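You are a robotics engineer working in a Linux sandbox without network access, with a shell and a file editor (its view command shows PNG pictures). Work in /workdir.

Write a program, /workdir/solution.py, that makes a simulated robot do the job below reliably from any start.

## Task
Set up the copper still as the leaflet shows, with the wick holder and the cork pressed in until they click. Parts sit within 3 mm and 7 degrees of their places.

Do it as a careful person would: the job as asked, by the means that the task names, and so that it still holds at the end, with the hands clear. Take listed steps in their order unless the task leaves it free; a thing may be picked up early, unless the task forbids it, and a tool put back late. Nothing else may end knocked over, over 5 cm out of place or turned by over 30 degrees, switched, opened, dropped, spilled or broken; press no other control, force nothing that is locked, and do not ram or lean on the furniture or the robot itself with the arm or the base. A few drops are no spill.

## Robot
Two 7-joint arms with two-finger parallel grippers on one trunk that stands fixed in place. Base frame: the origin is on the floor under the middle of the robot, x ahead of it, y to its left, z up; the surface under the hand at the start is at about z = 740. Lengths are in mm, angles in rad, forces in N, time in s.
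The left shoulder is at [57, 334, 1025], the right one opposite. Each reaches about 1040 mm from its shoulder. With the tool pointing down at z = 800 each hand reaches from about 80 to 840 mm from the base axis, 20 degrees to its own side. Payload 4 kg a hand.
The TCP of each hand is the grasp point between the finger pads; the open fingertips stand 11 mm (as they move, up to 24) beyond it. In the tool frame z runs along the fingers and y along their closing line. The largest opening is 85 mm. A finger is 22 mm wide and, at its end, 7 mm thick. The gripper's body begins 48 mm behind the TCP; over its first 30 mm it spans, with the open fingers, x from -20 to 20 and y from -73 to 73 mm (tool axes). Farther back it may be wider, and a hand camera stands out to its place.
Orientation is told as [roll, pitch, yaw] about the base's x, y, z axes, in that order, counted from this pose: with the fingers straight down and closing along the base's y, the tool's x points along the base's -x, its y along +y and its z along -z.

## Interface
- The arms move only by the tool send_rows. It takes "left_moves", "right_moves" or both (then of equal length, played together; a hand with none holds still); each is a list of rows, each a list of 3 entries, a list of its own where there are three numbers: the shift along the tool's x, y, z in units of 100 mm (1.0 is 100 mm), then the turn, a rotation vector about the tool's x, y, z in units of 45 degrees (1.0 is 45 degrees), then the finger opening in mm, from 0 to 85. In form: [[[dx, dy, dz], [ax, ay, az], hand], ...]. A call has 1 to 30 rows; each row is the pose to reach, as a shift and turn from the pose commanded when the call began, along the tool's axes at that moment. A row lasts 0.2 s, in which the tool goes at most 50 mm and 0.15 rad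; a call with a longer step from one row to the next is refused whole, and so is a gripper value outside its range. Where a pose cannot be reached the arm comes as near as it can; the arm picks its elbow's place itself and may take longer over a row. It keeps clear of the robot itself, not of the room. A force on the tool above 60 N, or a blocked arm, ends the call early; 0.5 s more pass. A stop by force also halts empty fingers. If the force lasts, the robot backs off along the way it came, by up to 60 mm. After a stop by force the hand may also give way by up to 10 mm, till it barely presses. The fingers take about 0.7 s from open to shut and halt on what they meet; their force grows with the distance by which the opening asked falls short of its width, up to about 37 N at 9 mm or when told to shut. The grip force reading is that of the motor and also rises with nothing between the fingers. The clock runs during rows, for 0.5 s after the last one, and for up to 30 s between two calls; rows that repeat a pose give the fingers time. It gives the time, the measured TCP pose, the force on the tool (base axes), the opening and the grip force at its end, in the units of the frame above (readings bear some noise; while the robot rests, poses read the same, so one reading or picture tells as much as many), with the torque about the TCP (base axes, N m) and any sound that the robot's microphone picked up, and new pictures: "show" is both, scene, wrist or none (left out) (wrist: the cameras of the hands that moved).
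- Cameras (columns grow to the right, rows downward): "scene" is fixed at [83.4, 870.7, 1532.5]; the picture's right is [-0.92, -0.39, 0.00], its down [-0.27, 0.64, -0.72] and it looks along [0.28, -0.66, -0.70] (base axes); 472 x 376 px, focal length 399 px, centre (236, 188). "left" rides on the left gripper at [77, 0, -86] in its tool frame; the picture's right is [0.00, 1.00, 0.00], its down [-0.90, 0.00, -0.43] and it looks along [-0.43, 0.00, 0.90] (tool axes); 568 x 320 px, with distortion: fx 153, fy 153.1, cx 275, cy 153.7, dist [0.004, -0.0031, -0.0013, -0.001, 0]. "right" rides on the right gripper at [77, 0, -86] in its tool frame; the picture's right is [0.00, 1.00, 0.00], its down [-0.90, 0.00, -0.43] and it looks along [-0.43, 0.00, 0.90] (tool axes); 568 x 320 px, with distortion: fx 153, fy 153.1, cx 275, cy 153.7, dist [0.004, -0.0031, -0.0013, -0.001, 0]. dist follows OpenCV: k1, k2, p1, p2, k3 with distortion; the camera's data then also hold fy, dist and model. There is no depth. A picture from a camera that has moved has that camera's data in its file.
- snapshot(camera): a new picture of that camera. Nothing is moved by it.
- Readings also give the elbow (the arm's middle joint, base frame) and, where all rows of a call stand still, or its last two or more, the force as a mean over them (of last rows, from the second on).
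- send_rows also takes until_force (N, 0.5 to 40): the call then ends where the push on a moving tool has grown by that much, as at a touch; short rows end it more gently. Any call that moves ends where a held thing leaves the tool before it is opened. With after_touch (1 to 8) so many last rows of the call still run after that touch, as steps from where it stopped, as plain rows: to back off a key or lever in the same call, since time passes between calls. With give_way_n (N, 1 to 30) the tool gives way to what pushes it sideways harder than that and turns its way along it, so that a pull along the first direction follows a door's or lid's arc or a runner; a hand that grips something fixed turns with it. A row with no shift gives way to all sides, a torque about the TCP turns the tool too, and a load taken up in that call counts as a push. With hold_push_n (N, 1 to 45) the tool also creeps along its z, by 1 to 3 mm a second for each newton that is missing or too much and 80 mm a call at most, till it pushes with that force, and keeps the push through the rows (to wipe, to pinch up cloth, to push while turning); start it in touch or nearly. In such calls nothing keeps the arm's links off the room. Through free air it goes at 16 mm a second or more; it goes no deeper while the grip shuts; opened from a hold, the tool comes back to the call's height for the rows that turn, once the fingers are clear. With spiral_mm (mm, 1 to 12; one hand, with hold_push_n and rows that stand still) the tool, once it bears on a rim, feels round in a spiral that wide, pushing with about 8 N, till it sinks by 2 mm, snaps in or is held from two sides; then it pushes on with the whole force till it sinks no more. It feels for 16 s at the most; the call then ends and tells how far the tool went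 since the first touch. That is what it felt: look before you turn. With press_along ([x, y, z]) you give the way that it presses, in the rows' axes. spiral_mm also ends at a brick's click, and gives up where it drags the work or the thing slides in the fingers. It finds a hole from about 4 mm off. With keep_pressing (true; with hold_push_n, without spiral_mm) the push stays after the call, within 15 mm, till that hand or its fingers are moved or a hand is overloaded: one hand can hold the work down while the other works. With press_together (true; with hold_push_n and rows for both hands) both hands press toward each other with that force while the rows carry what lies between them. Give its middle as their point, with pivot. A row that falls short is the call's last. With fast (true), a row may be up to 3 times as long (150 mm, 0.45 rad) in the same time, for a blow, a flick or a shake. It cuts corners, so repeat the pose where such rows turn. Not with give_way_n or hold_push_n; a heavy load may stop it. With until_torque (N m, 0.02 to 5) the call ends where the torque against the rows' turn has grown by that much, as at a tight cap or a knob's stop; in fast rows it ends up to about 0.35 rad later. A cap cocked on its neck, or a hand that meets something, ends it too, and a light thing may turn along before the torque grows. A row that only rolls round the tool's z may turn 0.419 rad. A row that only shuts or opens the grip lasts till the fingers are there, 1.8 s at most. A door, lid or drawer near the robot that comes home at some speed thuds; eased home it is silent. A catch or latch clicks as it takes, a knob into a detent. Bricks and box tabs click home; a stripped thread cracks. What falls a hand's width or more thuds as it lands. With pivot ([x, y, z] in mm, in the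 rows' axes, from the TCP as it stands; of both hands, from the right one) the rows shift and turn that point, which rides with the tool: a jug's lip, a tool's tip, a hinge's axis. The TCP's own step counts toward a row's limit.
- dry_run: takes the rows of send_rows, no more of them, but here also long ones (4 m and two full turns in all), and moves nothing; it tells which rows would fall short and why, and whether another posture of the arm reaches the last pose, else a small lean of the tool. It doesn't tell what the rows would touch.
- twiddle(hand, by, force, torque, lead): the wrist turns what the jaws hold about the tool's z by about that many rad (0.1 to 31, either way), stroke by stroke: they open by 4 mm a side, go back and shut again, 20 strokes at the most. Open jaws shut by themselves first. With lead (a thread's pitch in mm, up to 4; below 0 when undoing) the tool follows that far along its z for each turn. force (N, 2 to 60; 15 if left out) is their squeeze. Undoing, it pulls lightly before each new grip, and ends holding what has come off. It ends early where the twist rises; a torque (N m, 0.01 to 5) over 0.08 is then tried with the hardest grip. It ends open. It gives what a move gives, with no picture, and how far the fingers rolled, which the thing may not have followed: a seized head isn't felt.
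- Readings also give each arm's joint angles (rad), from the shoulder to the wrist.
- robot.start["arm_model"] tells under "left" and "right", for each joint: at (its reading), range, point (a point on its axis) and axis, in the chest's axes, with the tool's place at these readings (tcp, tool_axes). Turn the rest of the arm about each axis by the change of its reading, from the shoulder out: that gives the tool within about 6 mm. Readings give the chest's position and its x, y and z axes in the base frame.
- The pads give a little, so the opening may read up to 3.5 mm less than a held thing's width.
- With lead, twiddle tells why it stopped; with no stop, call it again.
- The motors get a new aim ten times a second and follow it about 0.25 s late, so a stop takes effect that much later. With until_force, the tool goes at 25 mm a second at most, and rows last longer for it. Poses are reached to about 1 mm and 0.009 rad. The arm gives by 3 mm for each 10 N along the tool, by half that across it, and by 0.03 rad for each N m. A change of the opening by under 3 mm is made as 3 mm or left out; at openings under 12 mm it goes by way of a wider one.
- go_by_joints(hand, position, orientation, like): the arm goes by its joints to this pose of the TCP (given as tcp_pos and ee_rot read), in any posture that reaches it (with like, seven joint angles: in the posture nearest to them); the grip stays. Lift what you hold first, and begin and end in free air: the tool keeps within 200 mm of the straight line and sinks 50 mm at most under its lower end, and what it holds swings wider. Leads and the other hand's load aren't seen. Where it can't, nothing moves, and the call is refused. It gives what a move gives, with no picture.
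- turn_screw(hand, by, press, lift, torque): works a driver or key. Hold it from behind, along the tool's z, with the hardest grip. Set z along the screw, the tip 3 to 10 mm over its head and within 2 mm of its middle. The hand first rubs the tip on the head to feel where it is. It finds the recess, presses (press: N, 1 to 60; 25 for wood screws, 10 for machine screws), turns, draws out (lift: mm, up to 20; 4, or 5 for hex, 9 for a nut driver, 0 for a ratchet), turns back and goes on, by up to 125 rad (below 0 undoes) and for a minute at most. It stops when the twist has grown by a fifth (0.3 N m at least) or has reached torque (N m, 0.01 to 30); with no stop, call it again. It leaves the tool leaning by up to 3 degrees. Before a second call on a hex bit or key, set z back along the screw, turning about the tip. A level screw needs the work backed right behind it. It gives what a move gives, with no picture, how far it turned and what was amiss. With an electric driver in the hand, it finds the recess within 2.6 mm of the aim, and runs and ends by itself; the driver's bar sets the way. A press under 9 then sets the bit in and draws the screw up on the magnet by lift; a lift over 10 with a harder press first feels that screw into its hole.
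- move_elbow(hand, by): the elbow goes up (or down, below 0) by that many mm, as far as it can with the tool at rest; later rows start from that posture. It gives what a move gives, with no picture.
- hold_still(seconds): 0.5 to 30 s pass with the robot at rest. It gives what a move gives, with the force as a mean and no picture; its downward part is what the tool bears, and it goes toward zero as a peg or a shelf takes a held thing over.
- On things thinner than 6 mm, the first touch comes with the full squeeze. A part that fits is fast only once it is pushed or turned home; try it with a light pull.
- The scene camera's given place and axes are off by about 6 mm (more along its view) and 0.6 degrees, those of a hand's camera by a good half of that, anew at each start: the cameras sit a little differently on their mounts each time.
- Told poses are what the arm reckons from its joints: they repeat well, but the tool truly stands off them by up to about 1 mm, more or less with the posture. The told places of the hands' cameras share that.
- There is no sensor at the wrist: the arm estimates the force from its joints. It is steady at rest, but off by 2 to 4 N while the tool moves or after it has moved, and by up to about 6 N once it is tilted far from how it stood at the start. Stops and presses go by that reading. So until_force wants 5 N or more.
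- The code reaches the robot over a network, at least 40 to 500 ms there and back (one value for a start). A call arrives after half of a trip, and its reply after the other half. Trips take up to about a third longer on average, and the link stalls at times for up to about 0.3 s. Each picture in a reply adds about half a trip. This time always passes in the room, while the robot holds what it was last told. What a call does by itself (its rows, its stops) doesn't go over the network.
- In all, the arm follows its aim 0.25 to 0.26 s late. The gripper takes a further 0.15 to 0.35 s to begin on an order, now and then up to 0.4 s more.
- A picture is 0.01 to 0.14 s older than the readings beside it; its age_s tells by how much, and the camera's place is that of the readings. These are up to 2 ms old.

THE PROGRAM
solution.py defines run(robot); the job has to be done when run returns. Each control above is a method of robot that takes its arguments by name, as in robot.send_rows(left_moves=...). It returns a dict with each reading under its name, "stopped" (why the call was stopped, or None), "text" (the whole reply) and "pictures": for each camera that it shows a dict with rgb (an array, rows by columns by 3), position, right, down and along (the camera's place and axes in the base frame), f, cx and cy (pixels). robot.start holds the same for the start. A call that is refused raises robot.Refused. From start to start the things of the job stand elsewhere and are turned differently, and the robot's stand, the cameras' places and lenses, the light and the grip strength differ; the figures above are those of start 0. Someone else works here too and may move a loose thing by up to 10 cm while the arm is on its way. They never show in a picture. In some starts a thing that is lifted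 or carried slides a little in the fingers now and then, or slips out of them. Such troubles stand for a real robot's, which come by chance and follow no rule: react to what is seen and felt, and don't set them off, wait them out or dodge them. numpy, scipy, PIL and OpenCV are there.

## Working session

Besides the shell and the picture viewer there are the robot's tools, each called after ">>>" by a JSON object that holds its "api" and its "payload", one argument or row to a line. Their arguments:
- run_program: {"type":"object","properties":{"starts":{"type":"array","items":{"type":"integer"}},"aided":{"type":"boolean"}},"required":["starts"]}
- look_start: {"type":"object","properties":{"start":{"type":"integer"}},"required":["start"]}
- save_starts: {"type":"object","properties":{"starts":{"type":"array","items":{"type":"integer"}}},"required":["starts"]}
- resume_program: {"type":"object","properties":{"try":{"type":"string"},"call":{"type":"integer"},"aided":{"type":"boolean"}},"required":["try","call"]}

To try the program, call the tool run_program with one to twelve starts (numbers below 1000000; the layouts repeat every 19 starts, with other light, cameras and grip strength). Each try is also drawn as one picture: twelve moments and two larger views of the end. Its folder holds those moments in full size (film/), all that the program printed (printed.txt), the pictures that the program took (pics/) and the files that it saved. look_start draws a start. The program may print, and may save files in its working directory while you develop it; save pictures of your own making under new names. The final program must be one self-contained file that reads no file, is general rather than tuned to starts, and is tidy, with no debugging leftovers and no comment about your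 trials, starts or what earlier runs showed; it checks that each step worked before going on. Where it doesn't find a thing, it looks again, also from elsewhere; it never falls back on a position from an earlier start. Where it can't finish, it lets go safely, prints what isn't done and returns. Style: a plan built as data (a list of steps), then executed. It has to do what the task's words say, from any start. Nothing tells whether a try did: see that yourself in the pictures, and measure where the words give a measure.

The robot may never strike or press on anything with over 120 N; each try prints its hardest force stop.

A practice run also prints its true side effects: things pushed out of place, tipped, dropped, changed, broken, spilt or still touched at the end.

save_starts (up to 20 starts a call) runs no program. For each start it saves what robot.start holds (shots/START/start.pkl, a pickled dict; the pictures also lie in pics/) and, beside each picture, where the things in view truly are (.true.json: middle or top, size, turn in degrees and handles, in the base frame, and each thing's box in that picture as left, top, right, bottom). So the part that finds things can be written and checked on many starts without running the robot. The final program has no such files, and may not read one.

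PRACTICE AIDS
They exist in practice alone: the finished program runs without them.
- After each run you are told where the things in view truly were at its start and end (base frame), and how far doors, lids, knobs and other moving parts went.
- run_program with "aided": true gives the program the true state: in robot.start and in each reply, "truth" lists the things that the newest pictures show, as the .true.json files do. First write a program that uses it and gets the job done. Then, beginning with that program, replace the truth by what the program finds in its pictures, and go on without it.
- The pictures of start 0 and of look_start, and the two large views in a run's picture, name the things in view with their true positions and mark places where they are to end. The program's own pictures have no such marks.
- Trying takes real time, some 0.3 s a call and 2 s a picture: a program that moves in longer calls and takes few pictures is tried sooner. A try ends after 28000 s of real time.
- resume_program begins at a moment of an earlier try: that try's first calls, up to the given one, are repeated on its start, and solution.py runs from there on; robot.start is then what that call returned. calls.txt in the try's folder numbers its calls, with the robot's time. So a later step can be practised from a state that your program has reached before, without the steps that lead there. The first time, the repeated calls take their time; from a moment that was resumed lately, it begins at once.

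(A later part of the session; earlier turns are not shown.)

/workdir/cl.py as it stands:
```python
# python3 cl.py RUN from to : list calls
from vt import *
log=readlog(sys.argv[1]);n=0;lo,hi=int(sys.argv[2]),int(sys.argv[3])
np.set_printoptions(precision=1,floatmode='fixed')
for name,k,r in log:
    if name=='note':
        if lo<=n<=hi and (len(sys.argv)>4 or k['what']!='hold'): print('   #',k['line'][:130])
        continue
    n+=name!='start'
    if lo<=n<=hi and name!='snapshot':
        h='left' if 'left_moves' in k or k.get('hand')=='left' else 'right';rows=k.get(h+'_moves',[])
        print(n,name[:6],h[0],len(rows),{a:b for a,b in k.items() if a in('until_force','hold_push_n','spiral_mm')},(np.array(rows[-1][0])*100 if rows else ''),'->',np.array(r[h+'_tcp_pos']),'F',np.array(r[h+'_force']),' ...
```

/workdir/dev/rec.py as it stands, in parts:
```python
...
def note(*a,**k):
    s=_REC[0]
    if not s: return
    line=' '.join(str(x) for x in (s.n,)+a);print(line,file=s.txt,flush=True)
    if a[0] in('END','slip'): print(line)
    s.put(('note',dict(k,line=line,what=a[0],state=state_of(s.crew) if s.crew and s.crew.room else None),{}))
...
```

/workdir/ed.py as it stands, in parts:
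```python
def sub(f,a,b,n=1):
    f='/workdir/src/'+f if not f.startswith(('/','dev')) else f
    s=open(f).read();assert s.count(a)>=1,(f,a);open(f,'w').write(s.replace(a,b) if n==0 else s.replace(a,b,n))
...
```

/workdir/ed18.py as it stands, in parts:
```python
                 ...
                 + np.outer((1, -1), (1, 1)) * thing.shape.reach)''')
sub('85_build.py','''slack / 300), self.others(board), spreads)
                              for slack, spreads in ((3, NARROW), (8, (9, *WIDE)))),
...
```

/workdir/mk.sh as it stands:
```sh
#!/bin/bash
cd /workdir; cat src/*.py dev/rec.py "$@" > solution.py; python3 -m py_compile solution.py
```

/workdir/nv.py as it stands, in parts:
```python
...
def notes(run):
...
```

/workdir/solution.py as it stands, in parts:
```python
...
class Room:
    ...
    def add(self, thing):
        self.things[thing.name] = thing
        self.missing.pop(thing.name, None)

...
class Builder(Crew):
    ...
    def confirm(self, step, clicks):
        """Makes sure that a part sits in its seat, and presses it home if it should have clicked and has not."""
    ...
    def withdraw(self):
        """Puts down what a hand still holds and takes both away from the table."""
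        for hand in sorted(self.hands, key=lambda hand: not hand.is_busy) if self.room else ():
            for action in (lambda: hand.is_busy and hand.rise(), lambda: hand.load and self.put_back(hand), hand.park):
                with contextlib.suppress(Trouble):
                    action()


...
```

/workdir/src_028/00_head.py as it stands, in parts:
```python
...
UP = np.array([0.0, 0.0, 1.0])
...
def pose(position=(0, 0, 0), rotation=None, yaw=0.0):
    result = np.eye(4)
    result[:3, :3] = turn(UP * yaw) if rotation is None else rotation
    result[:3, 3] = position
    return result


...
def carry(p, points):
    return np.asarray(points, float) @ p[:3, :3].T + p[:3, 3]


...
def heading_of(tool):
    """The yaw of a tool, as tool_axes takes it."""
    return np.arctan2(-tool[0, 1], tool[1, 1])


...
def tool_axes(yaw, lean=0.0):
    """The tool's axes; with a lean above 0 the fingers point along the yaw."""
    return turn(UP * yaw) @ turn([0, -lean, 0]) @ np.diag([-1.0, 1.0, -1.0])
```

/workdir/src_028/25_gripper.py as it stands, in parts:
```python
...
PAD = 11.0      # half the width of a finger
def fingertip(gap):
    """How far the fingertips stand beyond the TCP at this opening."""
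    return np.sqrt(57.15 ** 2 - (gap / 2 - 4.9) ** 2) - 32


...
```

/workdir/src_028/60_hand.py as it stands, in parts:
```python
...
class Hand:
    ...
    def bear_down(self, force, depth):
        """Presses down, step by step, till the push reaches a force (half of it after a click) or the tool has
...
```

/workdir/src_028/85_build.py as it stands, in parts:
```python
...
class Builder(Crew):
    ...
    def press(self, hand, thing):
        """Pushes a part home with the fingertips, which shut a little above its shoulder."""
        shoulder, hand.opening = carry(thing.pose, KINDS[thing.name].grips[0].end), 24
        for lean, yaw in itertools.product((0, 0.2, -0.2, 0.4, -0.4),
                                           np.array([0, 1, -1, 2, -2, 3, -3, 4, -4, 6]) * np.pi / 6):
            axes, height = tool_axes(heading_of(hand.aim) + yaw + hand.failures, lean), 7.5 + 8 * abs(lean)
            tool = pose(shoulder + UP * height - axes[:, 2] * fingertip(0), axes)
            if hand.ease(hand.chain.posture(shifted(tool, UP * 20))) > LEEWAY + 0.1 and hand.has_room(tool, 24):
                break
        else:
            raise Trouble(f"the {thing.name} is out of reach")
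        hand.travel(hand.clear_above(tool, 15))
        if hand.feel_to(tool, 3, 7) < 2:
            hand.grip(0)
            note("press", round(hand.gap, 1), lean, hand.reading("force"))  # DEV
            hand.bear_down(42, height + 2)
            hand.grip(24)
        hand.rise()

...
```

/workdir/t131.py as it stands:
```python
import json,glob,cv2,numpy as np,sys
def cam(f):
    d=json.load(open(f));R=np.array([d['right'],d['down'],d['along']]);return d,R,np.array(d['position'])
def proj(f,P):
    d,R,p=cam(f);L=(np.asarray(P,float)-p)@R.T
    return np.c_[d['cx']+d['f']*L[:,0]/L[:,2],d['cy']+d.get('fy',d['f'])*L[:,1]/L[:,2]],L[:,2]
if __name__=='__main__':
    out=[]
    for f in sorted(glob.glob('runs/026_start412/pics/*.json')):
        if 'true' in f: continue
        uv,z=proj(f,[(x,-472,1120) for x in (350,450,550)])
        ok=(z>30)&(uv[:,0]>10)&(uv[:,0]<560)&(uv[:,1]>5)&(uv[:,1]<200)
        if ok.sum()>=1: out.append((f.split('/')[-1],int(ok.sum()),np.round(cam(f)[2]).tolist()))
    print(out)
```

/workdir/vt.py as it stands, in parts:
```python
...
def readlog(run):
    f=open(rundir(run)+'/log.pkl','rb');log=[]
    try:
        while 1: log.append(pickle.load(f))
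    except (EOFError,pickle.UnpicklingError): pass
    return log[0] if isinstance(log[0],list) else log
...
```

```bash
cd /workdir; export OMP_NUM_THREADS=1 OPENBLAS_NUM_THREADS=1; python3 - <<'E'
from t131 import *
c=[]
for f in sorted(glob.glob('runs/028_start437/pics/*.json')):
    if 'true' in f or 'scene' in f or int(f.split('/')[-1][:3])<140: continue
    uv,z=proj(f,[(490,334,790)]);p=cam(f)[2]
    if z[0]>30 and 40<uv[0,0]<520 and 30<uv[0,1]<230: c.append((np.hypot(p[0]-490,p[1]-334)/(p[2]-790),f,uv[0]))
ims=[]
for s,f,uv in sorted(c,key=lambda x:x[0])[:4]:
    im=cv2.imread(f[:-4]+'png');print(f,round(s,2))
    ims.append(cv2.warpAffine(im,np.array([[4,0,200-4*uv[0]],[0,4,200-4*uv[1]]]),(400,400),flags=cv2.INTER_CUBIC))
cv2.imwrite('/tmp/m.png',np.hstack(ims))
E
python3 cl.py 028_start437 143 147 | cut -c1-220; grep -n "cork" src/45_kit.py src/20_models.py -i | head; grep -n "^CORK" -A6 src/20_models.py
```

```text
runs/028_start437/pics/389_left.json 0.1
runs/028_start437/pics/180_left.json 0.17
runs/028_start437/pics/330_left.json 0.26
runs/028_start437/pics/182_left.json 0.3
143 send_r l 1 {} [0.0 0.0 0.0] -> [465.9 603.0 784.2] F [ 0.1 -0.6  0.3] g 19.6 t 298.2  []
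   # 143 grip [ 0.2 -0.8  0.2] [ 0.1 -0.8  0.2] gap -0.8 [ 0.1 -0.6  0.3]
   # 143 gripped
144 send_r l 3 {} [  0.0   0.0 -30.0] -> [465.9 602.3 814.9] F [ 1.2  0.0 -2.0] g 19.6 t 299.4  []
146 send_r l 21 {} [-209.8  510.2  -25.3] -> [506.5 302.9 875.0] F [ 0.7 -1.4 -1.5] g 0.0 t 302.7 stopped in row 12 (left hand): the held thing []
   # 146 TROUBLE the lamp slipped out of the fingers
147 send_r l 1 {} [  0.0  -0.0 -10.0] -> [505.8 302.5 884.9] F [ 0.7 -0.5 -1.0] g 0.0 t 303.5  []
src/45_kit.py:95:    "cork": Kind(CORK, round_grip(18.8, 9, 22), flat_grip(0, 22, -5.2, 5.2), topples=True)}
src/20_models.py:87:CORK = turned((0, 0, WOOD), (5.2, 0, WOOD), (6.2, 1, WOOD), (6.2, 9, WOOD), (9.4, 9, WOOD), (9.4, 22, WOOD),
87:CORK = turned((0, 0, WOOD), (5.2, 0, WOOD), (6.2, 1, WOOD), (6.2, 9, WOOD), (9.4, 9, WOOD), (9.4, 22, WOOD),
88-              (3.8, 22, WOOD), (2.5, 20.5, HOLE), (0, 20.5, HOLE))
89-THERMOMETER = turned((0, 0, STEEL), (2, 0, STEEL), (2, 22, STEEL), (14.7, 22, STEEL), (14.7, 32, WHITE), (0, 32, WHITE))
```

View /tmp/m.png

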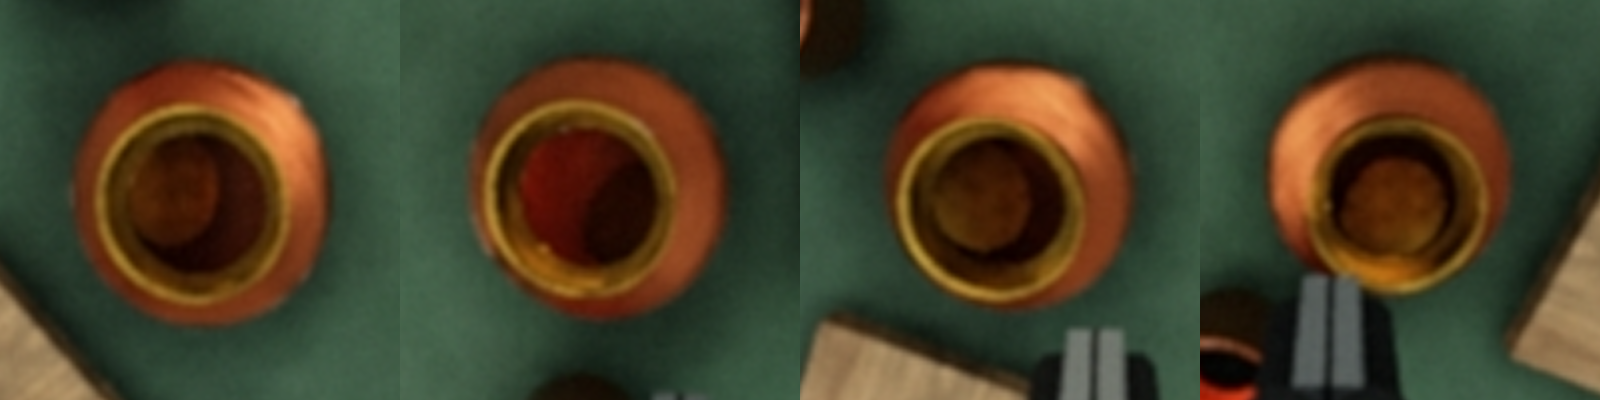

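```bash
cd /workdir; export OMP_NUM_THREADS=1 OPENBLAS_NUM_THREADS=1; cat > t137.py <<'E'
from vt import *
for run in sys.argv[1:]:
    log=readlog(run);n=0;step='';out=[]
    for name,k,r in log:
        if name=='note':
            if k['what']=='STEP': step=k['line'].split('STEP')[1]
            continue
        n+=name!='start'
        if 'noread' not in r and r.get('heard'): out.append((n,step,name,r['heard']))
    print(run,out)
E
python3 t137.py 028_start422 028_start426 028_start428 028_start431 028_start429; for k in 426 428 431; do echo == $k; awk '/STEP cork/,/STEP thermo/' runs/028_start$k/notes.txt | grep -v " bear " | cut -c1-150 | tail -6; done; python3 cl.py 028_start431 684 712 | grep -v "#" | cut -c1-170;  python3 cl.py 028_start431 794 803 | grep -v "#"| cut -c1-170
```

```text
028_start422 [(209, ' wick holder', 'send_rows', 'snap'), (813, ' cork', 'send_rows', 'snap')]
028_start426 [(209, ' wick holder', 'send_rows', 'snap'), (782, ' cork', 'send_rows', 'snap')]
028_start428 [(202, ' wick holder', 'send_rows', 'snap'), (831, ' cork', 'send_rows', 'snap')]
028_start431 [(224, ' wick holder', 'send_rows', 'snap'), (798, ' cork', 'send_rows', 'snap')]
028_start429 [(247, ' wick holder', 'send_rows', 'snap'), (842, ' basket', 'send_rows', 'thud'), (1012, ' cork', 'send_rows', 'snap')]
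== 426
764 inspect 0.73 moved [-1.1 -0.0 -0.5] off [ 0.1 -0.2 -0.5] tilt 1.3
769 press 0.0 0.2 [1.4 0.6 0.8]
782 eased [ 0.0  0.5 -9.8] [0.6 0.6 5.8]
788 sight board 0.81 [-0.5  0.3  0.6] 0.0
788 inspect 0.67 moved [ 0.9  0.2 -0.6] off [ 0.9 -0.3 -0.6] tilt 0.6
788 STEP thermometer
== 428
804 inspect 0.73 moved [-0.5 -0.1  0.5] off [0.4 1.4 0.5] tilt 0.9
808 press 0.0 0.2 [-1.7 -2.7  2.0]
831 eased [ -0.1  -0.4 -10.4] [-5.5 -1.8 13.5]
838 sight board 0.87 [0.8 0.3 0.1] 0.1
838 inspect 0.75 moved [-0.4  0.2 -1.5] off [-0.2  1.6 -1.5] tilt 0.6
838 STEP thermometer
== 431
768 inspect 0.71 moved [-0.1  0.9  0.9] off [ 0.9 -0.5  0.9] tilt 0.4
772 press 0.0 0.2 [-0.4  0.8  1.4]
797 eased [ -0.3  -0.9 -10.6] [-0.3 -0.1 15.0]
804 sight board 0.88 [-0.4 -0.3  0.1] -0.1
804 inspect 0.78 moved [ 1.0  0.0 -1.0] off [ 1.9 -0.4 -1.0] tilt 0.6
804 STEP thermometer
685 send_r l 23 {} [  97.1  108.3 -294.2] -> [ 596.6  211.2 1073.8] F [-1.0  1.2  0.8] g 18.8 t 1497.9  []
686 send_r l 6 {} [ 34.9 -77.3  -8.9] -> [ 668.1  165.5 1074.1] F [-0.5  2.0 -0.3] g 18.8 t 1499.9  []
687 move_e l 0 {}  -> [ 668.2  165.3 1074.5] F [ 1.0  1.2 -0.1] g 18.8 t 1501.8  ['left hand out of reach, approached as far as the arm can: row 1']
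689 send_r l 6 {'until_force': 9} [ 6.5 -0.3 25.2] -> [ 668.0  164.8 1048.4] F [-0.3  2.0  2.4] g 18.8 t 1504.3  []
690 send_r l 14 {'until_force': 6} [ 4.2  0.0 16.5] -> [ 667.9  164.3 1037.4] F [-0.4  1.2  1.5] g 18.8 t 1508.1 stopped in row 14 (left hand): the force on t []
691 send_r l 1 {} [0.6 0.1 1.9] -> [ 667.9  164.2 1037.3] F [-0.2  1.3  3.6] g 18.8 t 1509.1  []
692 send_r l 1 {} [0.6 0.2 1.9] -> [ 667.8  164.2 1037.3] F [-0.3  1.3  5.9] g 18.8 t 1510.1  []
693 send_r l 1 {} [0.6 0.1 1.9] -> [ 667.6  164.3 1037.2] F [1.5 1.7 7.9] g 18.8 t 1511.1  []
694 send_r l 1 {} [0.6 0.1 1.9] -> [ 667.6  164.1 1036.9] F [0.8 1.1 9.1] g 18.3 t 1512.1  []
695 send_r l 1 {} [0.5 0.1 1.9] -> [ 667.5  164.2 1036.5] F [ 0.8  1.1 10.4] g 18.3 t 1513.1  []
696 send_r l 1 {} [0.5 0.1 1.9] -> [ 667.4  164.5 1034.8] F [ 0.7  3.1 12.7] g 18.3 t 1514.0  []
697 send_r l 1 {} [0.6 0.1 1.9] -> [ 667.3  164.5 1034.6] F [ 0.7  3.2 14.3] g 18.3 t 1515.0  []
698 send_r l 1 {} [0.6 0.1 1.9] -> [ 667.2  164.0 1031.5] F [ 2.5  2.6 12.1] g 18.3 t 1515.9  []
699 send_r l 2 {} [-2.3 -0.7 -6.9] -> [ 667.9  164.3 1031.7] F [0.4 1.2 3.0] g 18.3 t 1517.2  []
700 send_r l 2 {} [ 0.7  0.5 -0.2] -> [ 667.7  164.3 1031.7] F [1.6 1.6 3.1] g 18.3 t 1518.4  []
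701 send_r l 1 {} [0.0 0.0 0.0] -> [ 666.9  164.8 1028.8] F [-0.1  0.8  1.0] g 33.6 t 1520.2  []
702 send_r l 3 {} [ -7.5   0.0 -29.2] -> [ 666.9  164.9 1059.3] F [ 0.9  2.3 -0.6] g 33.6 t 1521.6  []
703 go_by_ l 0 {}  -> [ 667.1  165.0 1058.5] F [ 0.9  2.5 -0.6] g 33.6 t 1522.6  []
704 move_e l 0 {}  -> [ 666.7  164.6 1058.9] F [0.1 2.5 0.4] g 33.6 t 1524.7  ['left hand out of reach, approached as far as the arm can: row 1']
706 send_r l 23 {} [ 80.4   0.1 -20.6] -> [ 602.8  111.1 1059.4] F [ 1.3  1.7 -0.7] g 33.6 t 1530.5  []
707 send_r l 5 {} [-12.8   3.8  17.3] -> [ 595.2  104.7 1040.4] F [2.0 0.9 0.3] g 33.6 t 1532.4  []
709 send_r l 9 {} [102.4  -4.3  -8.5] -> [ 667.9  170.8 1068.7] F [ 0.0 -1.5 -1.8] g 23.7 t 1535.5  []
710 send_r l 5 {'until_force': 7} [ 3.0  0.0 14.7] -> [ 668.3  171.0 1053.4] F [-1.0 -0.1  0.0] g 23.7 t 1537.3  []
711 send_r l 1 {} [0.0 0.0 0.0] -> [ 668.3  171.2 1053.6] F [-1.0 -0.2 -0.1] g 0.0 t 1538.7  []
712 send_r l 1 {} [ 0.5 -0.1  1.9] -> [ 667.8  171.6 1051.8] F [-0.1 -1.5  1.3] g 0.0 t 1539.7  []
794 send_r l 1 {} [0.5 0.1 1.9] -> [ 662.9  161.7 1042.6] F [-2.3  0.0 38.6] g 0.0 t 1644.2  []
795 send_r l 1 {} [0.5 0.1 1.9] -> [ 663.0  161.5 1042.7] F [-2.8  0.1 41.1] g 0.0 t 1645.2  []
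796 send_r l 1 {} [0.5 0.1 1.9] -> [ 662.7  161.5 1042.6] F [-2.3  0.3 43.9] g 0.0 t 1646.2  []
797 send_r l 7 {} [ -7.3  -1.8 -25.4] -> [ 664.2  162.0 1042.9] F [-0.3 -0.1 15.0] g 0.0 t 1648.4  []
798 send_r l 1 {} [0.0 0.0 0.0] -> [ 664.5  162.8 1043.8] F [ 2.2  1.0 -0.2] g 23.9 t 1650.6  ['heard: snap']
799 send_r l 2 {} [ -5.3   0.0 -26.4] -> [ 664.4  163.1 1059.5] F [ 1.1 -0.1  0.4] g 23.9 t 1651.8  []
800 go_by_ l 0 {}  -> [ 664.4  163.2 1058.2] F [0.5 0.2 1.2] g 23.9 t 1652.8  []
802 send_r l 23 {} [ 55.3  -0.1 -11.2] -> [ 616.5  133.8 1059.1] F [ 1.3  1.1 -0.1] g 23.9 t 1658.9  []
803 send_r l 5 {} [-17.5   2.6  25.7] -> [ 610.7  129.6 1028.4] F [0.2 2.0 0.0] g 23.9 t 1660.7  []
```

```bash
cd /workdir; python3 - <<'E'
import glob,re
for d in sorted(glob.glob('runs/01[79]_*')+glob.glob('runs/02[0158]_*')):
    try: L=open(d+'/notes.txt').read().split('\n')
    except: continue
    step='';out=[];cur=None
    for l in L:
        w=l.split()
        if len(w)<2: continue
        if w[1]=='STEP': step=w[2]
        if w[1]=='press': cur=[step,w[3],[]];out.append(cur)
        elif w[1]=='bear' and cur:
            v=[float(x) for x in re.findall(r'-?\d+\.\d+',l)];cur[2].append((-v[3],v[6],'snap' in l))
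        elif w[1]=='eased': cur=None
    if out: print(d[5:],[(s,le,'SNAP@%.0fN'%[f for z,f,k in b if k][0] if any(k for z,f,k in b) else 'no', 'z4N %.1f z12N %.1f'%tuple(next((z for z,f,k in b if f>t),0) for t in (4.5,11.5))) for s,le,b in out])
E
grep -n "^PAD\|def fingertip" -A3 src/25_gripper.py; grep -n "^WICK" -A3 src/20_models.py; grep -n "wick" src/45_kit.py; grep -n "def finger_boxes" -A22 src/25_gripper.py
```

```text
017_start200 [('cork', '-0.2', 'no', 'z4N 9.1 z12N 10.4')]
017_start201 [('cork', '0', 'SNAP@16N', 'z4N 8.2 z12N 8.4')]
017_start202 [('cork', '0', 'SNAP@13N', 'z4N 8.6 z12N 8.7')]
021_start391 [('cork', '0', 'SNAP@15N', 'z4N 8.3 z12N 8.5')]
021_start392 [('cork', '0', 'SNAP@16N', 'z4N 8.2 z12N 8.4')]
028_start422 [('cork', '-0.2', 'no', 'z4N 9.3 z12N 10.4'), ('cork', '0.2', 'no', 'z4N 8.8 z12N 9.9'), ('cork', '0.2', 'no', 'z4N 9.1 z12N 10.2'), ('cork', '0.2', 'no', 'z4N 8.8 z12N 10.1'), ('cork', '0.2', 'SNAP@20N', 'z4N 8.7 z12N 9.8')]
028_start426 [('cork', '0.2', 'no', 'z4N 8.6 z12N 9.8'), ('cork', '0.2', 'no', 'z4N 9.0 z12N 10.0'), ('cork', '0.2', 'no', 'z4N 9.0 z12N 10.1'), ('cork', '0.2', 'no', 'z4N 9.9 z12N 10.6'), ('cork', '0.2', 'no', 'z4N 10.1 z12N 11.0'), ('cork', '0.2', 'no', 'z4N 9.9 z12N 10.6')]
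028_start428 [('cork', '-0.2', 'no', 'z4N 8.8 z12N 10.0'), ('cork', '0.2', 'no', 'z4N 9.5 z12N 10.4'), ('cork', '0.2', 'no', 'z4N 8.7 z12N 10.1'), ('cork', '0.2', 'no', 'z4N 8.6 z12N 10.1'), ('cork', '0.2', 'no', 'z4N 8.8 z12N 10.3'), ('cork', '0.2', 'no', 'z4N 9.1 z12N 10.0')]
028_start429 [('cork', '0', 'SNAP@17N', 'z4N 8.4 z12N 8.6')]
028_start431 [('cork', '0.2', 'no', 'z4N 9.2 z12N 10.4'), ('cork', '0.2', 'no', 'z4N 8.8 z12N 10.1'), ('cork', '0.2', 'no', 'z4N 8.7 z12N 9.7')]
6:PAD = 11.0      # half the width of a finger
7-
8-
9:def fingertip(gap):
10-    """How far the fingertips stand beyond the TCP at this opening."""
11-    return np.sqrt(57.15 ** 2 - (gap / 2 - 4.9) ** 2) - 32
12-
48:WICK = turned((0, 0, BRASS), (5.3, 0, BRASS), (6.3, 1, BRASS), (6.3, 8, BRASS), (9, 8, BRASS), (9, 18, BRASS),
49-              (3.9, 18, STEEL), (3.9, 25, STEEL), (0, 25, STEEL))
50-FUNNEL = turned((0, 0, STEEL), (4, 0, STEEL), (4, 12, STEEL), (8, 12, STEEL), (17, 24, STEEL), (17, 33, STEEL),
51-                (15, 33, STEEL), (15, 26, STEEL), (9, 17, STEEL), (0, 13, STEEL))
94:    "wick holder": Kind(WICK, round_grip(18, 8, 18), flat_grip(0, 25, -3.9, 3.9), topples=True),
14:def finger_boxes(gap):
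15-    """Boxes (low and high corner, in the tool's frame) round the fingers and their links."""
16-    g, t = gap / 2, fingertip(gap)
17-    one = np.array([[(-PAD, g, t - 20), (PAD, g + 7.5, t)],
18-                    [(-PAD, g, t - 38), (PAD, g + 13, t - 20)],
19-                    [(-19.5, g + 1, t - 46), (19.5, g + 24, t - 36)],
20-                    [(-19.5, max(g - 12, 0), t - 58), (19.5, g + 32, t - 46)],
21-                    [(-19.5, 0, -95), (19.5, max(g + 32, 62), t - 58)]])
22-    other = one * [1, -1, 1]
23-    other[:, :, 1] = other[:, ::-1, 1]
24-    return np.vstack([one, other])
25-
26-
27-HAND_BOXES = np.array([[(-38, -43, -150), (38, 43, -64)],       # the gripper's body
28-                       [(-54, -20, -128), (-38, 20, -78)],      # its plug
29-                       [(38, -22, -128), (102, 22, -76)],       # its camera
30-                       [(-46, -48, -190), (90, 48, -140)]])     # the wrist's flange
31-
32-
33-def corners(boxes):
34-    return boxes[:, list(itertools.product((0, 1), repeat=3)), [0, 1, 2]]
```

```bash
cd /workdir; export OMP_NUM_THREADS=1 OPENBLAS_NUM_THREADS=1; cat > ed21.py <<'E'
from ed import *
sub('85_build.py','''        """Pushes a part home with the fingertips, which shut a little above its shoulder."""
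''','''        """Pushes a part home with the fingertips, which shut a little above its shoulder.  If the hand has to lean,
        their lower edge bears on the part's middle, as a push on its rim would cock it."""
''')
sub('85_build.py','''            axes, height = tool_axes(heading_of(hand.aim) + yaw + hand.failures, lean), 7.5 + 8 * abs(lean)
            tool = pose(shoulder + UP * height - axes[:, 2] * fingertip(0), axes)
''','''            axes = tool_axes(heading_of(hand.aim) + yaw + hand.failures, lean)
            tool = pose(shoulder + UP * 7.5 - axes @ (np.sign(lean) * (PAD - 1), 0, fingertip(0)), axes)
''')
sub('85_build.py','hand.bear_down(42, height + 2)','hand.bear_down(42, 12)')
E
python3 ed21.py; cat dev/e11.py; cat resume.json; grep -n "^65[0-6] " runs/028_start428/calls.txt; python3 cl.py 028_start428 646 657 | cut -c1-150; python3 - <<'E'
from vt import *
for lean in (.2,-.2):
    axes=tool_axes(.3,lean);tool=pose(UP*7.5-axes@(np.sign(lean)*(PAD-1),0,fingertip(0)),axes)
    print(lean,carry(tool,[(PAD,0,fingertip(0)),(-PAD,0,fingertip(0))]))
E
```

```text
# resumes from the state that a note of an earlier run holds; /workdir/resume.json: {start: {run, call, until, drop}}
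def _shape_of(n): return {'board':BOARD,'leaflet':LEAFLET,'leg rack':LEG_RACK,'pipe rack':PIPE_RACK}.get(n) or KINDS[n].shape
def run(robot):
    import traceback,json,re
    spec=json.load(open('/workdir/resume.json'));k=re.search(r'start(\d+)',_os.getcwd())[1];spec=spec[k]
    f=open(f"/workdir/runs/{spec['run']}/log.pkl",'rb');n=0;st=None;part=None;first_start=None;taken=None;last=None;done=[]
    while 1:
        try: name,kw,r=_pk.load(f)
        except EOFError: break
        if name=='note':
            st=kw['state'] or st
            if kw['what']=='STEP': part=kw['line'].split('STEP ')[1]
            if kw['what']=='hover' and not any(p==part for p,_ in done): done.append((part,kw['show'][0][1]))
        elif name=='start': first_start=r
        else:
            n+=1
            if n>spec['call']: break
            if 'left_tcp_pos' in r: last=r
    t0=_time.process_time()
    class R:
        Refused=robot.Refused;start={**first_start,**last,**robot.start}
        def __getattr__(s,n): return getattr(robot,n)
    rec=Rec(R());c=Builder(rec);rec.crew=c;c.know_table(st['table']);room=c.room;room.floor=TABLE+15
    print('resumed at',rec.start['t'],rec.start['right_tcp_pos'],rec.start['left_tcp_pos'],'logged',last['t'],last['right_tcp_pos'],last['left_tcp_pos'])
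    for nm,p in st['things'].items(): room.add(Thing(nm,_shape_of(nm),p,8*(nm=='leaflet')))
    step=next(s for s in PLAN if s.part==part)
    for s in PLAN[:PLAN.index(step)]: c.fitted.append(s.part);c.unracked.add(s.part)
    for h in c.hands:
        h.mount.fix=st['fix'][h.name];h.opening=st['opening'][h.name];h.is_parked=st['home'][h.name]
        if not h.is_parked: hand=h
    c.plan=Transfer(0,hand,None,None,None);hand.adrift=True
    try:
        if done and done[-1][0]==part:
            c.haunts[part]=[done[-1][1],c.nominal(part)];c.unracked.add(part)
        if hand.name in st['loads']:
            hand.hold=st['loads'][hand.name][1];hand.load=Thing(part,KINDS[part].shape,hand.pose@hand.hold)
            if 'drop' in spec:
                hand.follow(between(hand.aim,shifted(hand.aim,spec['drop']),20))
                thing,hand.load=hand.load,None
                hand.opening=min(85,hand.gap+12);hand.send([hand.aim]*3);hand.grip(0);thing.put(hand.pose@hand.hold);room.lose(thing)
            else: room.lose(hand.load);hand.load=None
        elif part not in room.things: room.lose(Thing(part,KINDS[part].shape,pose(hand.pose[:3,3]-UP*30-KINDS[part].shape.middle)))
        for s in PLAN[PLAN.index(step):PLAN.index(step)+spec.get('steps',1)]: c.carry_out(s)
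        note('END','recovered')
    except Exception as e: note('END',repr(e),'' if isinstance(e,Trouble) else traceback.format_exc())
    c.withdraw()
    note('END','fitted',len(c.fitted),'cpu',round(_time.process_time()-t0),'t',rec.last['t'])
{"394":{"run":"021_start394","call":364},"389":{"run":"021_start389","call":416}}
650:650 1174.4 s go_by_joints
651:651 1174.4 s snapshot
652:652 1175.7 s send_rows
653:653 1175.7 s snapshot
654:654 1177.0 s send_rows
655:655 1178.5 s send_rows
656:656 1179.9 s send_rows
646 send_r r 3 {} [ 3.5 -0.0 -8.8] -> [ 647.7  -17.8 1031.4] F [-2.7 -1.9  5.6] g 18.7 t 1170.3  []
   # 646 eased [-0.3 -0.2 -7.0] [-2.7 -1.9  5.6]
647 send_r r 2 {} [0.5 1.3 0.1] -> [ 647.8  -17.9 1031.4] F [-3.0 -1.2  5.5] g 18.7 t 1171.2  []
   # 647 centre [ 1.1 -0.8] [-3.0 -1.2  5.5]
648 send_r r 1 {} [0.0 0.0 0.0] -> [ 648.6  -18.6 1029.5] F [-1.2 -2.1  1.6] g 34.0 t 1172.4  []
649 send_r r 3 {} [  7.5  -0.0 -29.1] -> [ 648.2  -19.0 1059.3] F [-1.8 -2.4 -0.9] g 34.0 t 1173.6  []
650 go_by_ r 0 {}  -> [ 649.3  -18.7 1059.6] F [-2.2 -2.1  1.4] g 34.0 t 1174.4  []
652 send_r r 2 {} [-62.9   0.4  -4.5] -> [ 595.1  -50.5 1048.2] F [ 0.6 -2.0  1.0] g 34.0 t 1175.7  []
   # 653 sight board 0.85 [0.4 0.1 0.6] 0.0
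   # 653 inspect 0.69 moved [-1.0  0.4  0.7] off [-0.9  0.3  0.7] tilt 0.8
654 send_r r 2 {} [ 60.4  -0.8 -11.2] -> [ 644.4  -20.2 1068.1] F [-2.8 -0.8  1.3] g 23.9 t 1177.0  []
655 send_r r 5 {'until_force': 7} [-3.0  0.0 14.7] -> [ 645.3  -20.0 1053.3] F [-1.5 -2.2  1.4] g 23.9 t 1178.5  []
656 send_r r 1 {} [0.0 0.0 0.0] -> [ 645.3  -20.0 1053.4] F [-1.8 -2.4  1.5] g 0.0 t 1179.9  []
   # 656 press 0.0 -0.2 [-1.8 -2.4  1.5]
657 send_r r 1 {} [-0.6  0.0  1.9] -> [ 645.4  -20.1 1051.2] F [-0.9 -1.2  2.3] g 0.0 t 1180.9  []
   # 657 bear 2.0 [ 0.3 -0.0 -2.3] [-0.9 -1.2  2.3] 
0.2 [[-0.94 -0.29  7.3 ]
 [19.66  6.08 11.67]]
-0.2 [[-19.66  -6.08  11.67]
 [  0.94   0.29   7.3 ]]
```

```bash
cd /workdir; python3 - <<'E'
s=open('dev/e11.py').read()
i=s.index("    try:\n        if done and");j=s.index("    except Exception as e: note('END'")
s=s[:i]+'''    try:
        c.fitted.append(part);c.unracked.add(part);hand.adrift=False;hand.failures=spec.get('failures',0)
        c.confirm(step,c.link.clicks)
        note('END','clicked')
'''+s[j:].replace("    c.withdraw()\n","    print(open('notes.txt').read())\n")
open('dev/e13.py','w').write(s)
E
echo '{"428":{"run":"028_start428","call":653}}' > resume.json; ./mk.sh dev/e13.py; tail -12 solution.py
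```

```text
    for s in PLAN[:PLAN.index(step)]: c.fitted.append(s.part);c.unracked.add(s.part)
    for h in c.hands:
        h.mount.fix=st['fix'][h.name];h.opening=st['opening'][h.name];h.is_parked=st['home'][h.name]
        if not h.is_parked: hand=h
    c.plan=Transfer(0,hand,None,None,None);hand.adrift=True
    try:
        c.fitted.append(part);c.unracked.add(part);hand.adrift=False;hand.failures=spec.get('failures',0)
        c.confirm(step,c.link.clicks)
        note('END','clicked')
    except Exception as e: note('END',repr(e),'' if isinstance(e,Trouble) else traceback.format_exc())
    print(open('notes.txt').read())
    note('END','fitted',len(c.fitted),'cpu',round(_time.process_time()-t0),'t',rec.last['t'])
```

```bash
cd /workdir; cat resume.json; ls; ls runs | tail -15; cat mk.sh; cat dev/e13.py
```

```text
{"428":{"run":"028_start428","call":653}}
L394.pkl
__pycache__
all10.sh
all20.sh
all24.sh
cands.pkl
cases.pkl
cl.py
dev
e.py
ed.py
ed1.py
ed10.py
ed11.py
ed12.py
ed13.py
ed14.py
ed15.py
ed16.py
ed17.py
ed18.py
ed19.py
ed2.py
ed20.py
ed21.py
ed3.py
ed4.py
ed5.py
ed6.py
ed7.py
ed8.py
ed9.py
fake.py
fin.py
fixL0.pkl
fixR0.pkl
gfit.py
good_014.py
h.py
hd.py
held.pkl
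holds.pkl
ik.pkl
kin.py
lay.py
leaf.py
metro.pkl
mk.sh
mon.sh
mon.txt
mt.py
ns.py
nv.py
o1.txt
o1_old.txt
o2.txt
o2_old.txt
o3.txt
o4.txt
old
pics
push.pkl
resume.json
runs
shots
solution.py
solution_026.py
src
src_014
src_015
src_016
src_016b
src_017
src_018
src_019
src_020
src_021
src_023
src_024
src_025
src_026
src_028
src_hooked
src_pre12
st.py
start0
sv.py
t1.py
t10.py
t100.py
t101.py
t102.py
t103.py
t104.py
t105.py
t106.py
t107.py
t108.py
t109.py
t11.py
t110.py
t111.py
t112.py
t113.py
t114.py
t115.py
t116.py
t117.py
t118.py
t119.py
t12.py
t120.py
t121.py
t122.py
t123.py
t124.py
t125.py
t126.py
t13.py
t130.py
t131.py
t132.py
t133.py
t134.py
t135.py
t136.py
t137.py
t14.py
t15.py
t16.py
t2.py
t20.py
t21.py
t22.py
t23.py
t24.py
t25.py
t26.py
t27.py
t28.py
t3.py
t30.py
t31.py
t32.py
t33.py
t34.py
t35.py
t36.py
t37.py
t38.py
t39.py
t4.py
t40.py
t41.py
t42.py
t43.py
t5.py
t50.py
t51.py
t52.py
t53.py
t54.py
t55.py
t56.py
t57.py
t58.py
t59.py
t6.py
t60.py
t61.py
t62.py
t63.py
t64.py
t65.py
t66.py
t7.py
t70.py
t71.py
t72.py
t73.py
t74.py
t75.py
t76.py
t77.py
t78.py
t79.py
t8.py
t80.py
t81.py
t82.py
t83.py
t84.py
t85.py
t86.py
t87.py
t88.py
t89.py
t9.py
t90.py
t91.py
t92.py
t93.py
t94.py
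t95.py
t96.py
t97.py
t98.py
t99.py
tr.py
tri.py
v
vol.pkl
vt.py
026_start416
026_start417
026_start418
026_start419
027_start412
028_start421
028_start422
028_start424
028_start425
028_start426
028_start428
028_start429
028_start431
028_start434
028_start437
#!/bin/bash
cd /workdir; cat src/*.py dev/rec.py "$@" > solution.py; python3 -m py_compile solution.py


# resumes from the state that a note of an earlier run holds; /workdir/resume.json: {start: {run, call, until, drop}}
def _shape_of(n): return {'board':BOARD,'leaflet':LEAFLET,'leg rack':LEG_RACK,'pipe rack':PIPE_RACK}.get(n) or KINDS[n].shape
def run(robot):
    import traceback,json,re
    spec=json.load(open('/workdir/resume.json'));k=re.search(r'start(\d+)',_os.getcwd())[1];spec=spec[k]
    f=open(f"/workdir/runs/{spec['run']}/log.pkl",'rb');n=0;st=None;part=None;first_start=None;taken=None;last=None;done=[]
    while 1:
        try: name,kw,r=_pk.load(f)
        except EOFError: break
        if name=='note':
            st=kw['state'] or st
            if kw['what']=='STEP': part=kw['line'].split('STEP ')[1]
            if kw['what']=='hover' and not any(p==part for p,_ in done): done.append((part,kw['show'][0][1]))
        elif name=='start': first_start=r
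        else:
            n+=1
            if n>spec['call']: break
            if 'left_tcp_pos' in r: last=r
    t0=_time.process_time()
    class R:
        Refused=robot.Refused;start={**first_start,**last,**robot.start}
        def __getattr__(s,n): return getattr(robot,n)
    rec=Rec(R());c=Builder(rec);rec.crew=c;c.know_table(st['table']);room=c.room;room.floor=TABLE+15
    print('resumed at',rec.start['t'],rec.start['right_tcp_pos'],rec.start['left_tcp_pos'],'logged',last['t'],last['right_tcp_pos'],last['left_tcp_pos'])
    for nm,p in st['things'].items(): room.add(Thing(nm,_shape_of(nm),p,8*(nm=='leaflet')))
    step=next(s for s in PLAN if s.part==part)
    for s in PLAN[:PLAN.index(step)]: c.fitted.append(s.part);c.unracked.add(s.part)
    for h in c.hands:
        h.mount.fix=st['fix'][h.name];h.opening=st['opening'][h.name];h.is_parked=st['home'][h.name]
        if not h.is_parked: hand=h
    c.plan=Transfer(0,hand,None,None,None);hand.adrift=True
    try:
        c.fitted.append(part);c.unracked.add(part);hand.adrift=False;hand.failures=spec.get('failures',0)
        c.confirm(step,c.link.clicks)
        note('END','clicked')
    except Exception as e: note('END',repr(e),'' if isinstance(e,Trouble) else traceback.format_exc())
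    print(open('notes.txt').read())
    note('END','fitted',len(c.fitted),'cpu',round(_time.process_time()-t0),'t',rec.last['t'])
```

>>> {"api": "resume_program", "payload": {
  "try": "028_start428",
  "call": 653,
  "aided": false
}}

```text
start 428: the program ran to its end; ended at 1198 s after 27 calls; force stops 0; side effects: none; picture: runs/029_start428/film.png
truly, at the start (base frame, mm): still board middle [650.0, -80.0, 756.0], turned -90.0 degrees; spirit lamp middle [492.0, 143.0, 753.0], turned -107.0 degrees; iron leg middle [499.0, 61.0, 786.0], turned -90.0 degrees; iron leg middle [499.0, 14.0, 786.0], turned -90.0 degrees; iron leg middle [500.0, -33.0, 786.0], turned -90.0 degrees; trivet ring middle [672.0, 241.0, 746.0], turned -168.0 degrees; copper boiler middle [833.0, 234.0, 774.0], turned -143.0 degrees; sieve plate middle [601.0, 128.0, 748.0], turned -108.0 degrees; copper column middle [489.0, 410.0, 768.0], turned 9.0 degrees; lavender basket middle [540.0, 270.0, 763.0], turned 91.0 degrees; onion dome middle [446.0, 271.0, 770.0], turned -101.0 degrees; blue flask middle [547.0, -308.0, 765.0], turned 5.0 degrees; small funnel middle [456.0, 53.0, 756.0], turned 72.0 degrees; cooler tripod middle [437.0, -381.0, 786.0], turned 149.0 degrees; cooler can middle [647.0, -359.0, 787.0], turned -94.0 degrees; cooling coil middle [624.0, -569.0, 761.0], turned -15.0 degrees
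truly, at the end (base frame, mm): still board middle [650.0, -80.0, 756.0], turned -90.0 degrees; spirit lamp middle [649.0, -17.0, 771.0], turned -128.0 degrees; iron leg middle [702.0, -18.0, 792.0], turned -30.0 degrees; iron leg middle [623.0, 28.0, 792.0], turned -110.0 degrees; iron leg middle [623.0, -63.0, 792.0], turned -90.0 degrees; trivet ring middle [645.0, -25.0, 818.0], turned 150.0 degrees; copper boiler middle [648.0, -17.0, 850.0], turned -163.0 degrees; sieve plate middle [649.0, -17.0, 879.0], turned -68.0 degrees; copper column middle [649.0, -17.0, 903.0], turned -120.0 degrees; lavender basket middle [650.0, -19.0, 916.0], turned 71.0 degrees; onion dome middle [649.0, -17.0, 951.0], turned -131.0 degrees; blue flask middle [650.0, -151.0, 783.0], turned 26.0 degrees; small funnel middle [650.0, -152.0, 812.0], turned 92.0 degrees; cooler tripod middle [646.0, -158.0, 804.0], turned 150.0 degrees; cooler can middle [649.0, -151.0, 889.0], turned -74.0 degrees; cooling coil middle [649.0, -152.0, 895.0], turned 63.0 degrees
resumed at 1175.7 [595.0, -50.5, 1048.4] [650.3, 476.6, 1443.5] logged 1175.7 [595.1, -50.5, 1048.2] [650.4, 476.3, 1443.3]
27 END clicked
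3 sight board 0.87 [-0.2 -0.5  0.5] -0.1
3 inspect 0.63 moved [-1.3  1.3  1.7] off [-1.2  1.2  1.7] tilt 0.3
6 press 0.0 -0.2 [-1.1 -2.3  3.3]
7 bear 2.0 [ 0.5  0.1 -2.1] [-1.8 -1.8  2.4] 
8 bear 4.0 [ 0.5  0.0 -3.4] [-2.1 -2.0  2.0] 
9 bear 6.0 [ 0.5  0.0 -5.8] [-0.8 -2.5  1.7] 
10 bear 8.0 [ 0.6  0.0 -7.7] [-2.1 -2.2  3.0] 
11 bear 10.0 [ 0.5  0.0 -8.5] [-1.6 -1.8  4.1] 
12 bear 12.0 [ 0.4  0.0 -8.7] [-1.6 -1.8  6.9] 
13 bear 14.0 [ 0.1 -0.1 -8.8] [-0.1 -2.5  9.4] 
14 bear 16.0 [ 0.4  0.0 -9.0] [-1.5 -3.3 11.9] 
15 bear 18.0 [ 0.2 -0.1 -9.0] [-1.1 -2.0 13.4] 
16 bear 20.0 [ 0.1 -0.2 -9.0] [-1.1 -2.1 15.4] 
17 bear 22.0 [-0.3 -0.3 -9.9] [-0.6 -1.4 15.8] snap
18 bear 24.0 [ -0.1  -0.2 -10.1] [-2.1 -2.3 18.2] 
19 bear 26.0 [ -0.2  -0.3 -10.0] [-1.2 -2.0 19.5] 
20 bear 28.0 [ -0.2  -0.3 -10.1] [-1.5 -2.3 21.4] 
21 eased [ 0.1 -0.2 -9.9] [-2.1 -2.4  8.5]
27 sight board 0.86 [ 0.1  0.2 -0.1] 0.1
27 inspect 0.73 moved [ 0.3 -1.0 -0.2] off [-0.9  0.2 -0.2] tilt 0.5
27 END clicked

27 END fitted 19 cpu 1 t 1198.3
```

```bash
cd /workdir; echo '{"428":{"run":"028_start428","call":653,"failures":1}}' > resume.json; diff -r src src_028
```

```text
diff -r src/85_build.py src_028/85_build.py
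302,303c302
<         """Pushes a part home with the fingertips, which shut a little above its shoulder.  If the hand has to lean,
<         their lower edge bears on the part's middle, as a push on its rim would cock it."""
---
>         """Pushes a part home with the fingertips, which shut a little above its shoulder."""
307,308c306,307
<             axes = tool_axes(heading_of(hand.aim) + yaw + hand.failures, lean)
<             tool = pose(shoulder + UP * 7.5 - axes @ (np.sign(lean) * (PAD - 1), 0, fingertip(0)), axes)
---
>             axes, height = tool_axes(heading_of(hand.aim) + yaw + hand.failures, lean), 7.5 + 8 * abs(lean)
>             tool = pose(shoulder + UP * height - axes[:, 2] * fingertip(0), axes)
317c316
<             hand.bear_down(42, 12)
---
>             hand.bear_down(42, height + 2)
```

>>> {"api": "resume_program", "payload": {
  "try": "028_start428",
  "call": 653,
  "aided": false
}}

```text
start 428: the program ran to its end; ended at 1213 s after 29 calls; force stops 0; side effects: none; picture: runs/030_start428/film.png
truly, at the start (base frame, mm): still board middle [650.0, -80.0, 756.0], turned -90.0 degrees; spirit lamp middle [492.0, 143.0, 753.0], turned -107.0 degrees; iron leg middle [499.0, 61.0, 786.0], turned -90.0 degrees; iron leg middle [499.0, 14.0, 786.0], turned -90.0 degrees; iron leg middle [500.0, -33.0, 786.0], turned -90.0 degrees; trivet ring middle [672.0, 241.0, 746.0], turned -168.0 degrees; copper boiler middle [833.0, 234.0, 774.0], turned -143.0 degrees; sieve plate middle [601.0, 128.0, 748.0], turned -108.0 degrees; copper column middle [489.0, 410.0, 768.0], turned 9.0 degrees; lavender basket middle [540.0, 270.0, 763.0], turned 91.0 degrees; onion dome middle [446.0, 271.0, 770.0], turned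 -101.0 degrees; blue flask middle [547.0, -308.0, 765.0], turned 5.0 degrees; small funnel middle [456.0, 53.0, 756.0], turned 72.0 degrees; cooler tripod middle [437.0, -381.0, 786.0], turned 149.0 degrees; cooler can middle [647.0, -359.0, 787.0], turned -94.0 degrees; cooling coil middle [624.0, -569.0, 761.0], turned -15.0 degrees
truly, at the end (base frame, mm): still board middle [650.0, -80.0, 756.0], turned -90.0 degrees; spirit lamp middle [649.0, -17.0, 771.0], turned -128.0 degrees; iron leg middle [702.0, -18.0, 792.0], turned -30.0 degrees; iron leg middle [623.0, 28.0, 792.0], turned -110.0 degrees; trivet ring middle [645.0, -25.0, 818.0], turned 150.0 degrees; copper boiler middle [648.0, -17.0, 850.0], turned -163.0 degrees; copper column middle [649.0, -17.0, 903.0], turned -120.0 degrees; onion dome middle [649.0, -17.0, 951.0], turned -131.0 degrees; blue flask middle [650.0, -151.0, 783.0], turned 26.0 degrees; cooler tripod middle [646.0, -158.0, 804.0], turned 150.0 degrees; cooler can middle [649.0, -151.0, 889.0], turned -74.0 degrees; cooling coil middle [649.0, -152.0, 895.0], turned 63.0 degrees; cooler lid middle [649.0, -151.0, 939.0], turned -14.0 degrees; swan neck pipe middle [649.0, -84.0, 978.0], turned -90.0 degrees; thermometer middle [448.0, -183.0, 756.0], turned -1.0 degrees; bored cork middle [649.0, -17.0, 1009.0], turned 57.0 degrees
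resumed at 1175.7 [595.1, -50.5, 1048.4] [650.5, 476.5, 1443.7] logged 1175.7 [595.1, -50.5, 1048.2] [650.4, 476.3, 1443.3]
29 END clicked
3 sight board 0.86 [ 0.0 -0.5  0.3] -0.1
3 inspect 0.62 moved [-1.5  1.2  1.7] off [-1.4  1.2  1.7] tilt 0.5
7 press 0.0 0.2 [-0.4  0.1  3.2]
8 bear 2.0 [ 0.0  0.3 -2.2] [-1.0  0.1  2.6] 
9 bear 4.0 [ 0.0 -0.0 -4.2] [-1.8 -1.2  3.3] 
10 bear 6.0 [-0.2  0.1 -6.4] [-1.5 -1.0  2.1] 
11 bear 8.0 [-0.1  0.2 -8.2] [-2.6 -0.3  3.2] 
12 bear 10.0 [-0.1  0.2 -8.5] [-2.0 -0.2  5.9] 
13 bear 12.0 [-0.1  0.2 -8.7] [-2.0 -0.4  7.5] 
14 bear 14.0 [-0.3  0.2 -8.7] [-0.6 -2.5 10.0] 
15 bear 16.0 [-0.6  0.1 -8.7] [ 0.5 -1.4 10.9] 
16 bear 18.0 [-0.4  0.2 -8.9] [-0.9 -2.2 13.6] 
17 bear 20.0 [-0.8  0.1 -9.0] [ 0.5 -1.1 15.3] 
18 bear 22.0 [ -0.6  -0.2 -10.2] [-0.4 -1.0 17.7] snap
19 bear 24.0 [ -0.7  -0.2 -10.2] [-1.1 -1.4 20.0] 
20 bear 26.0 [ -0.7  -0.2 -10.3] [-1.7 -1.8 22.3] 
21 eased [-0.4 -0.1 -9.9] [-0.9 -2.3  8.8]
29 sight board 0.84 [-0.4 -0.2  1.5] 0.1
29 inspect 0.71 moved [ 1.0  0.1 -1.9] off [-0.4  1.3 -1.9] tilt 0.5
29 END clicked

29 END fitted 19 cpu 1 t 1212.9
```

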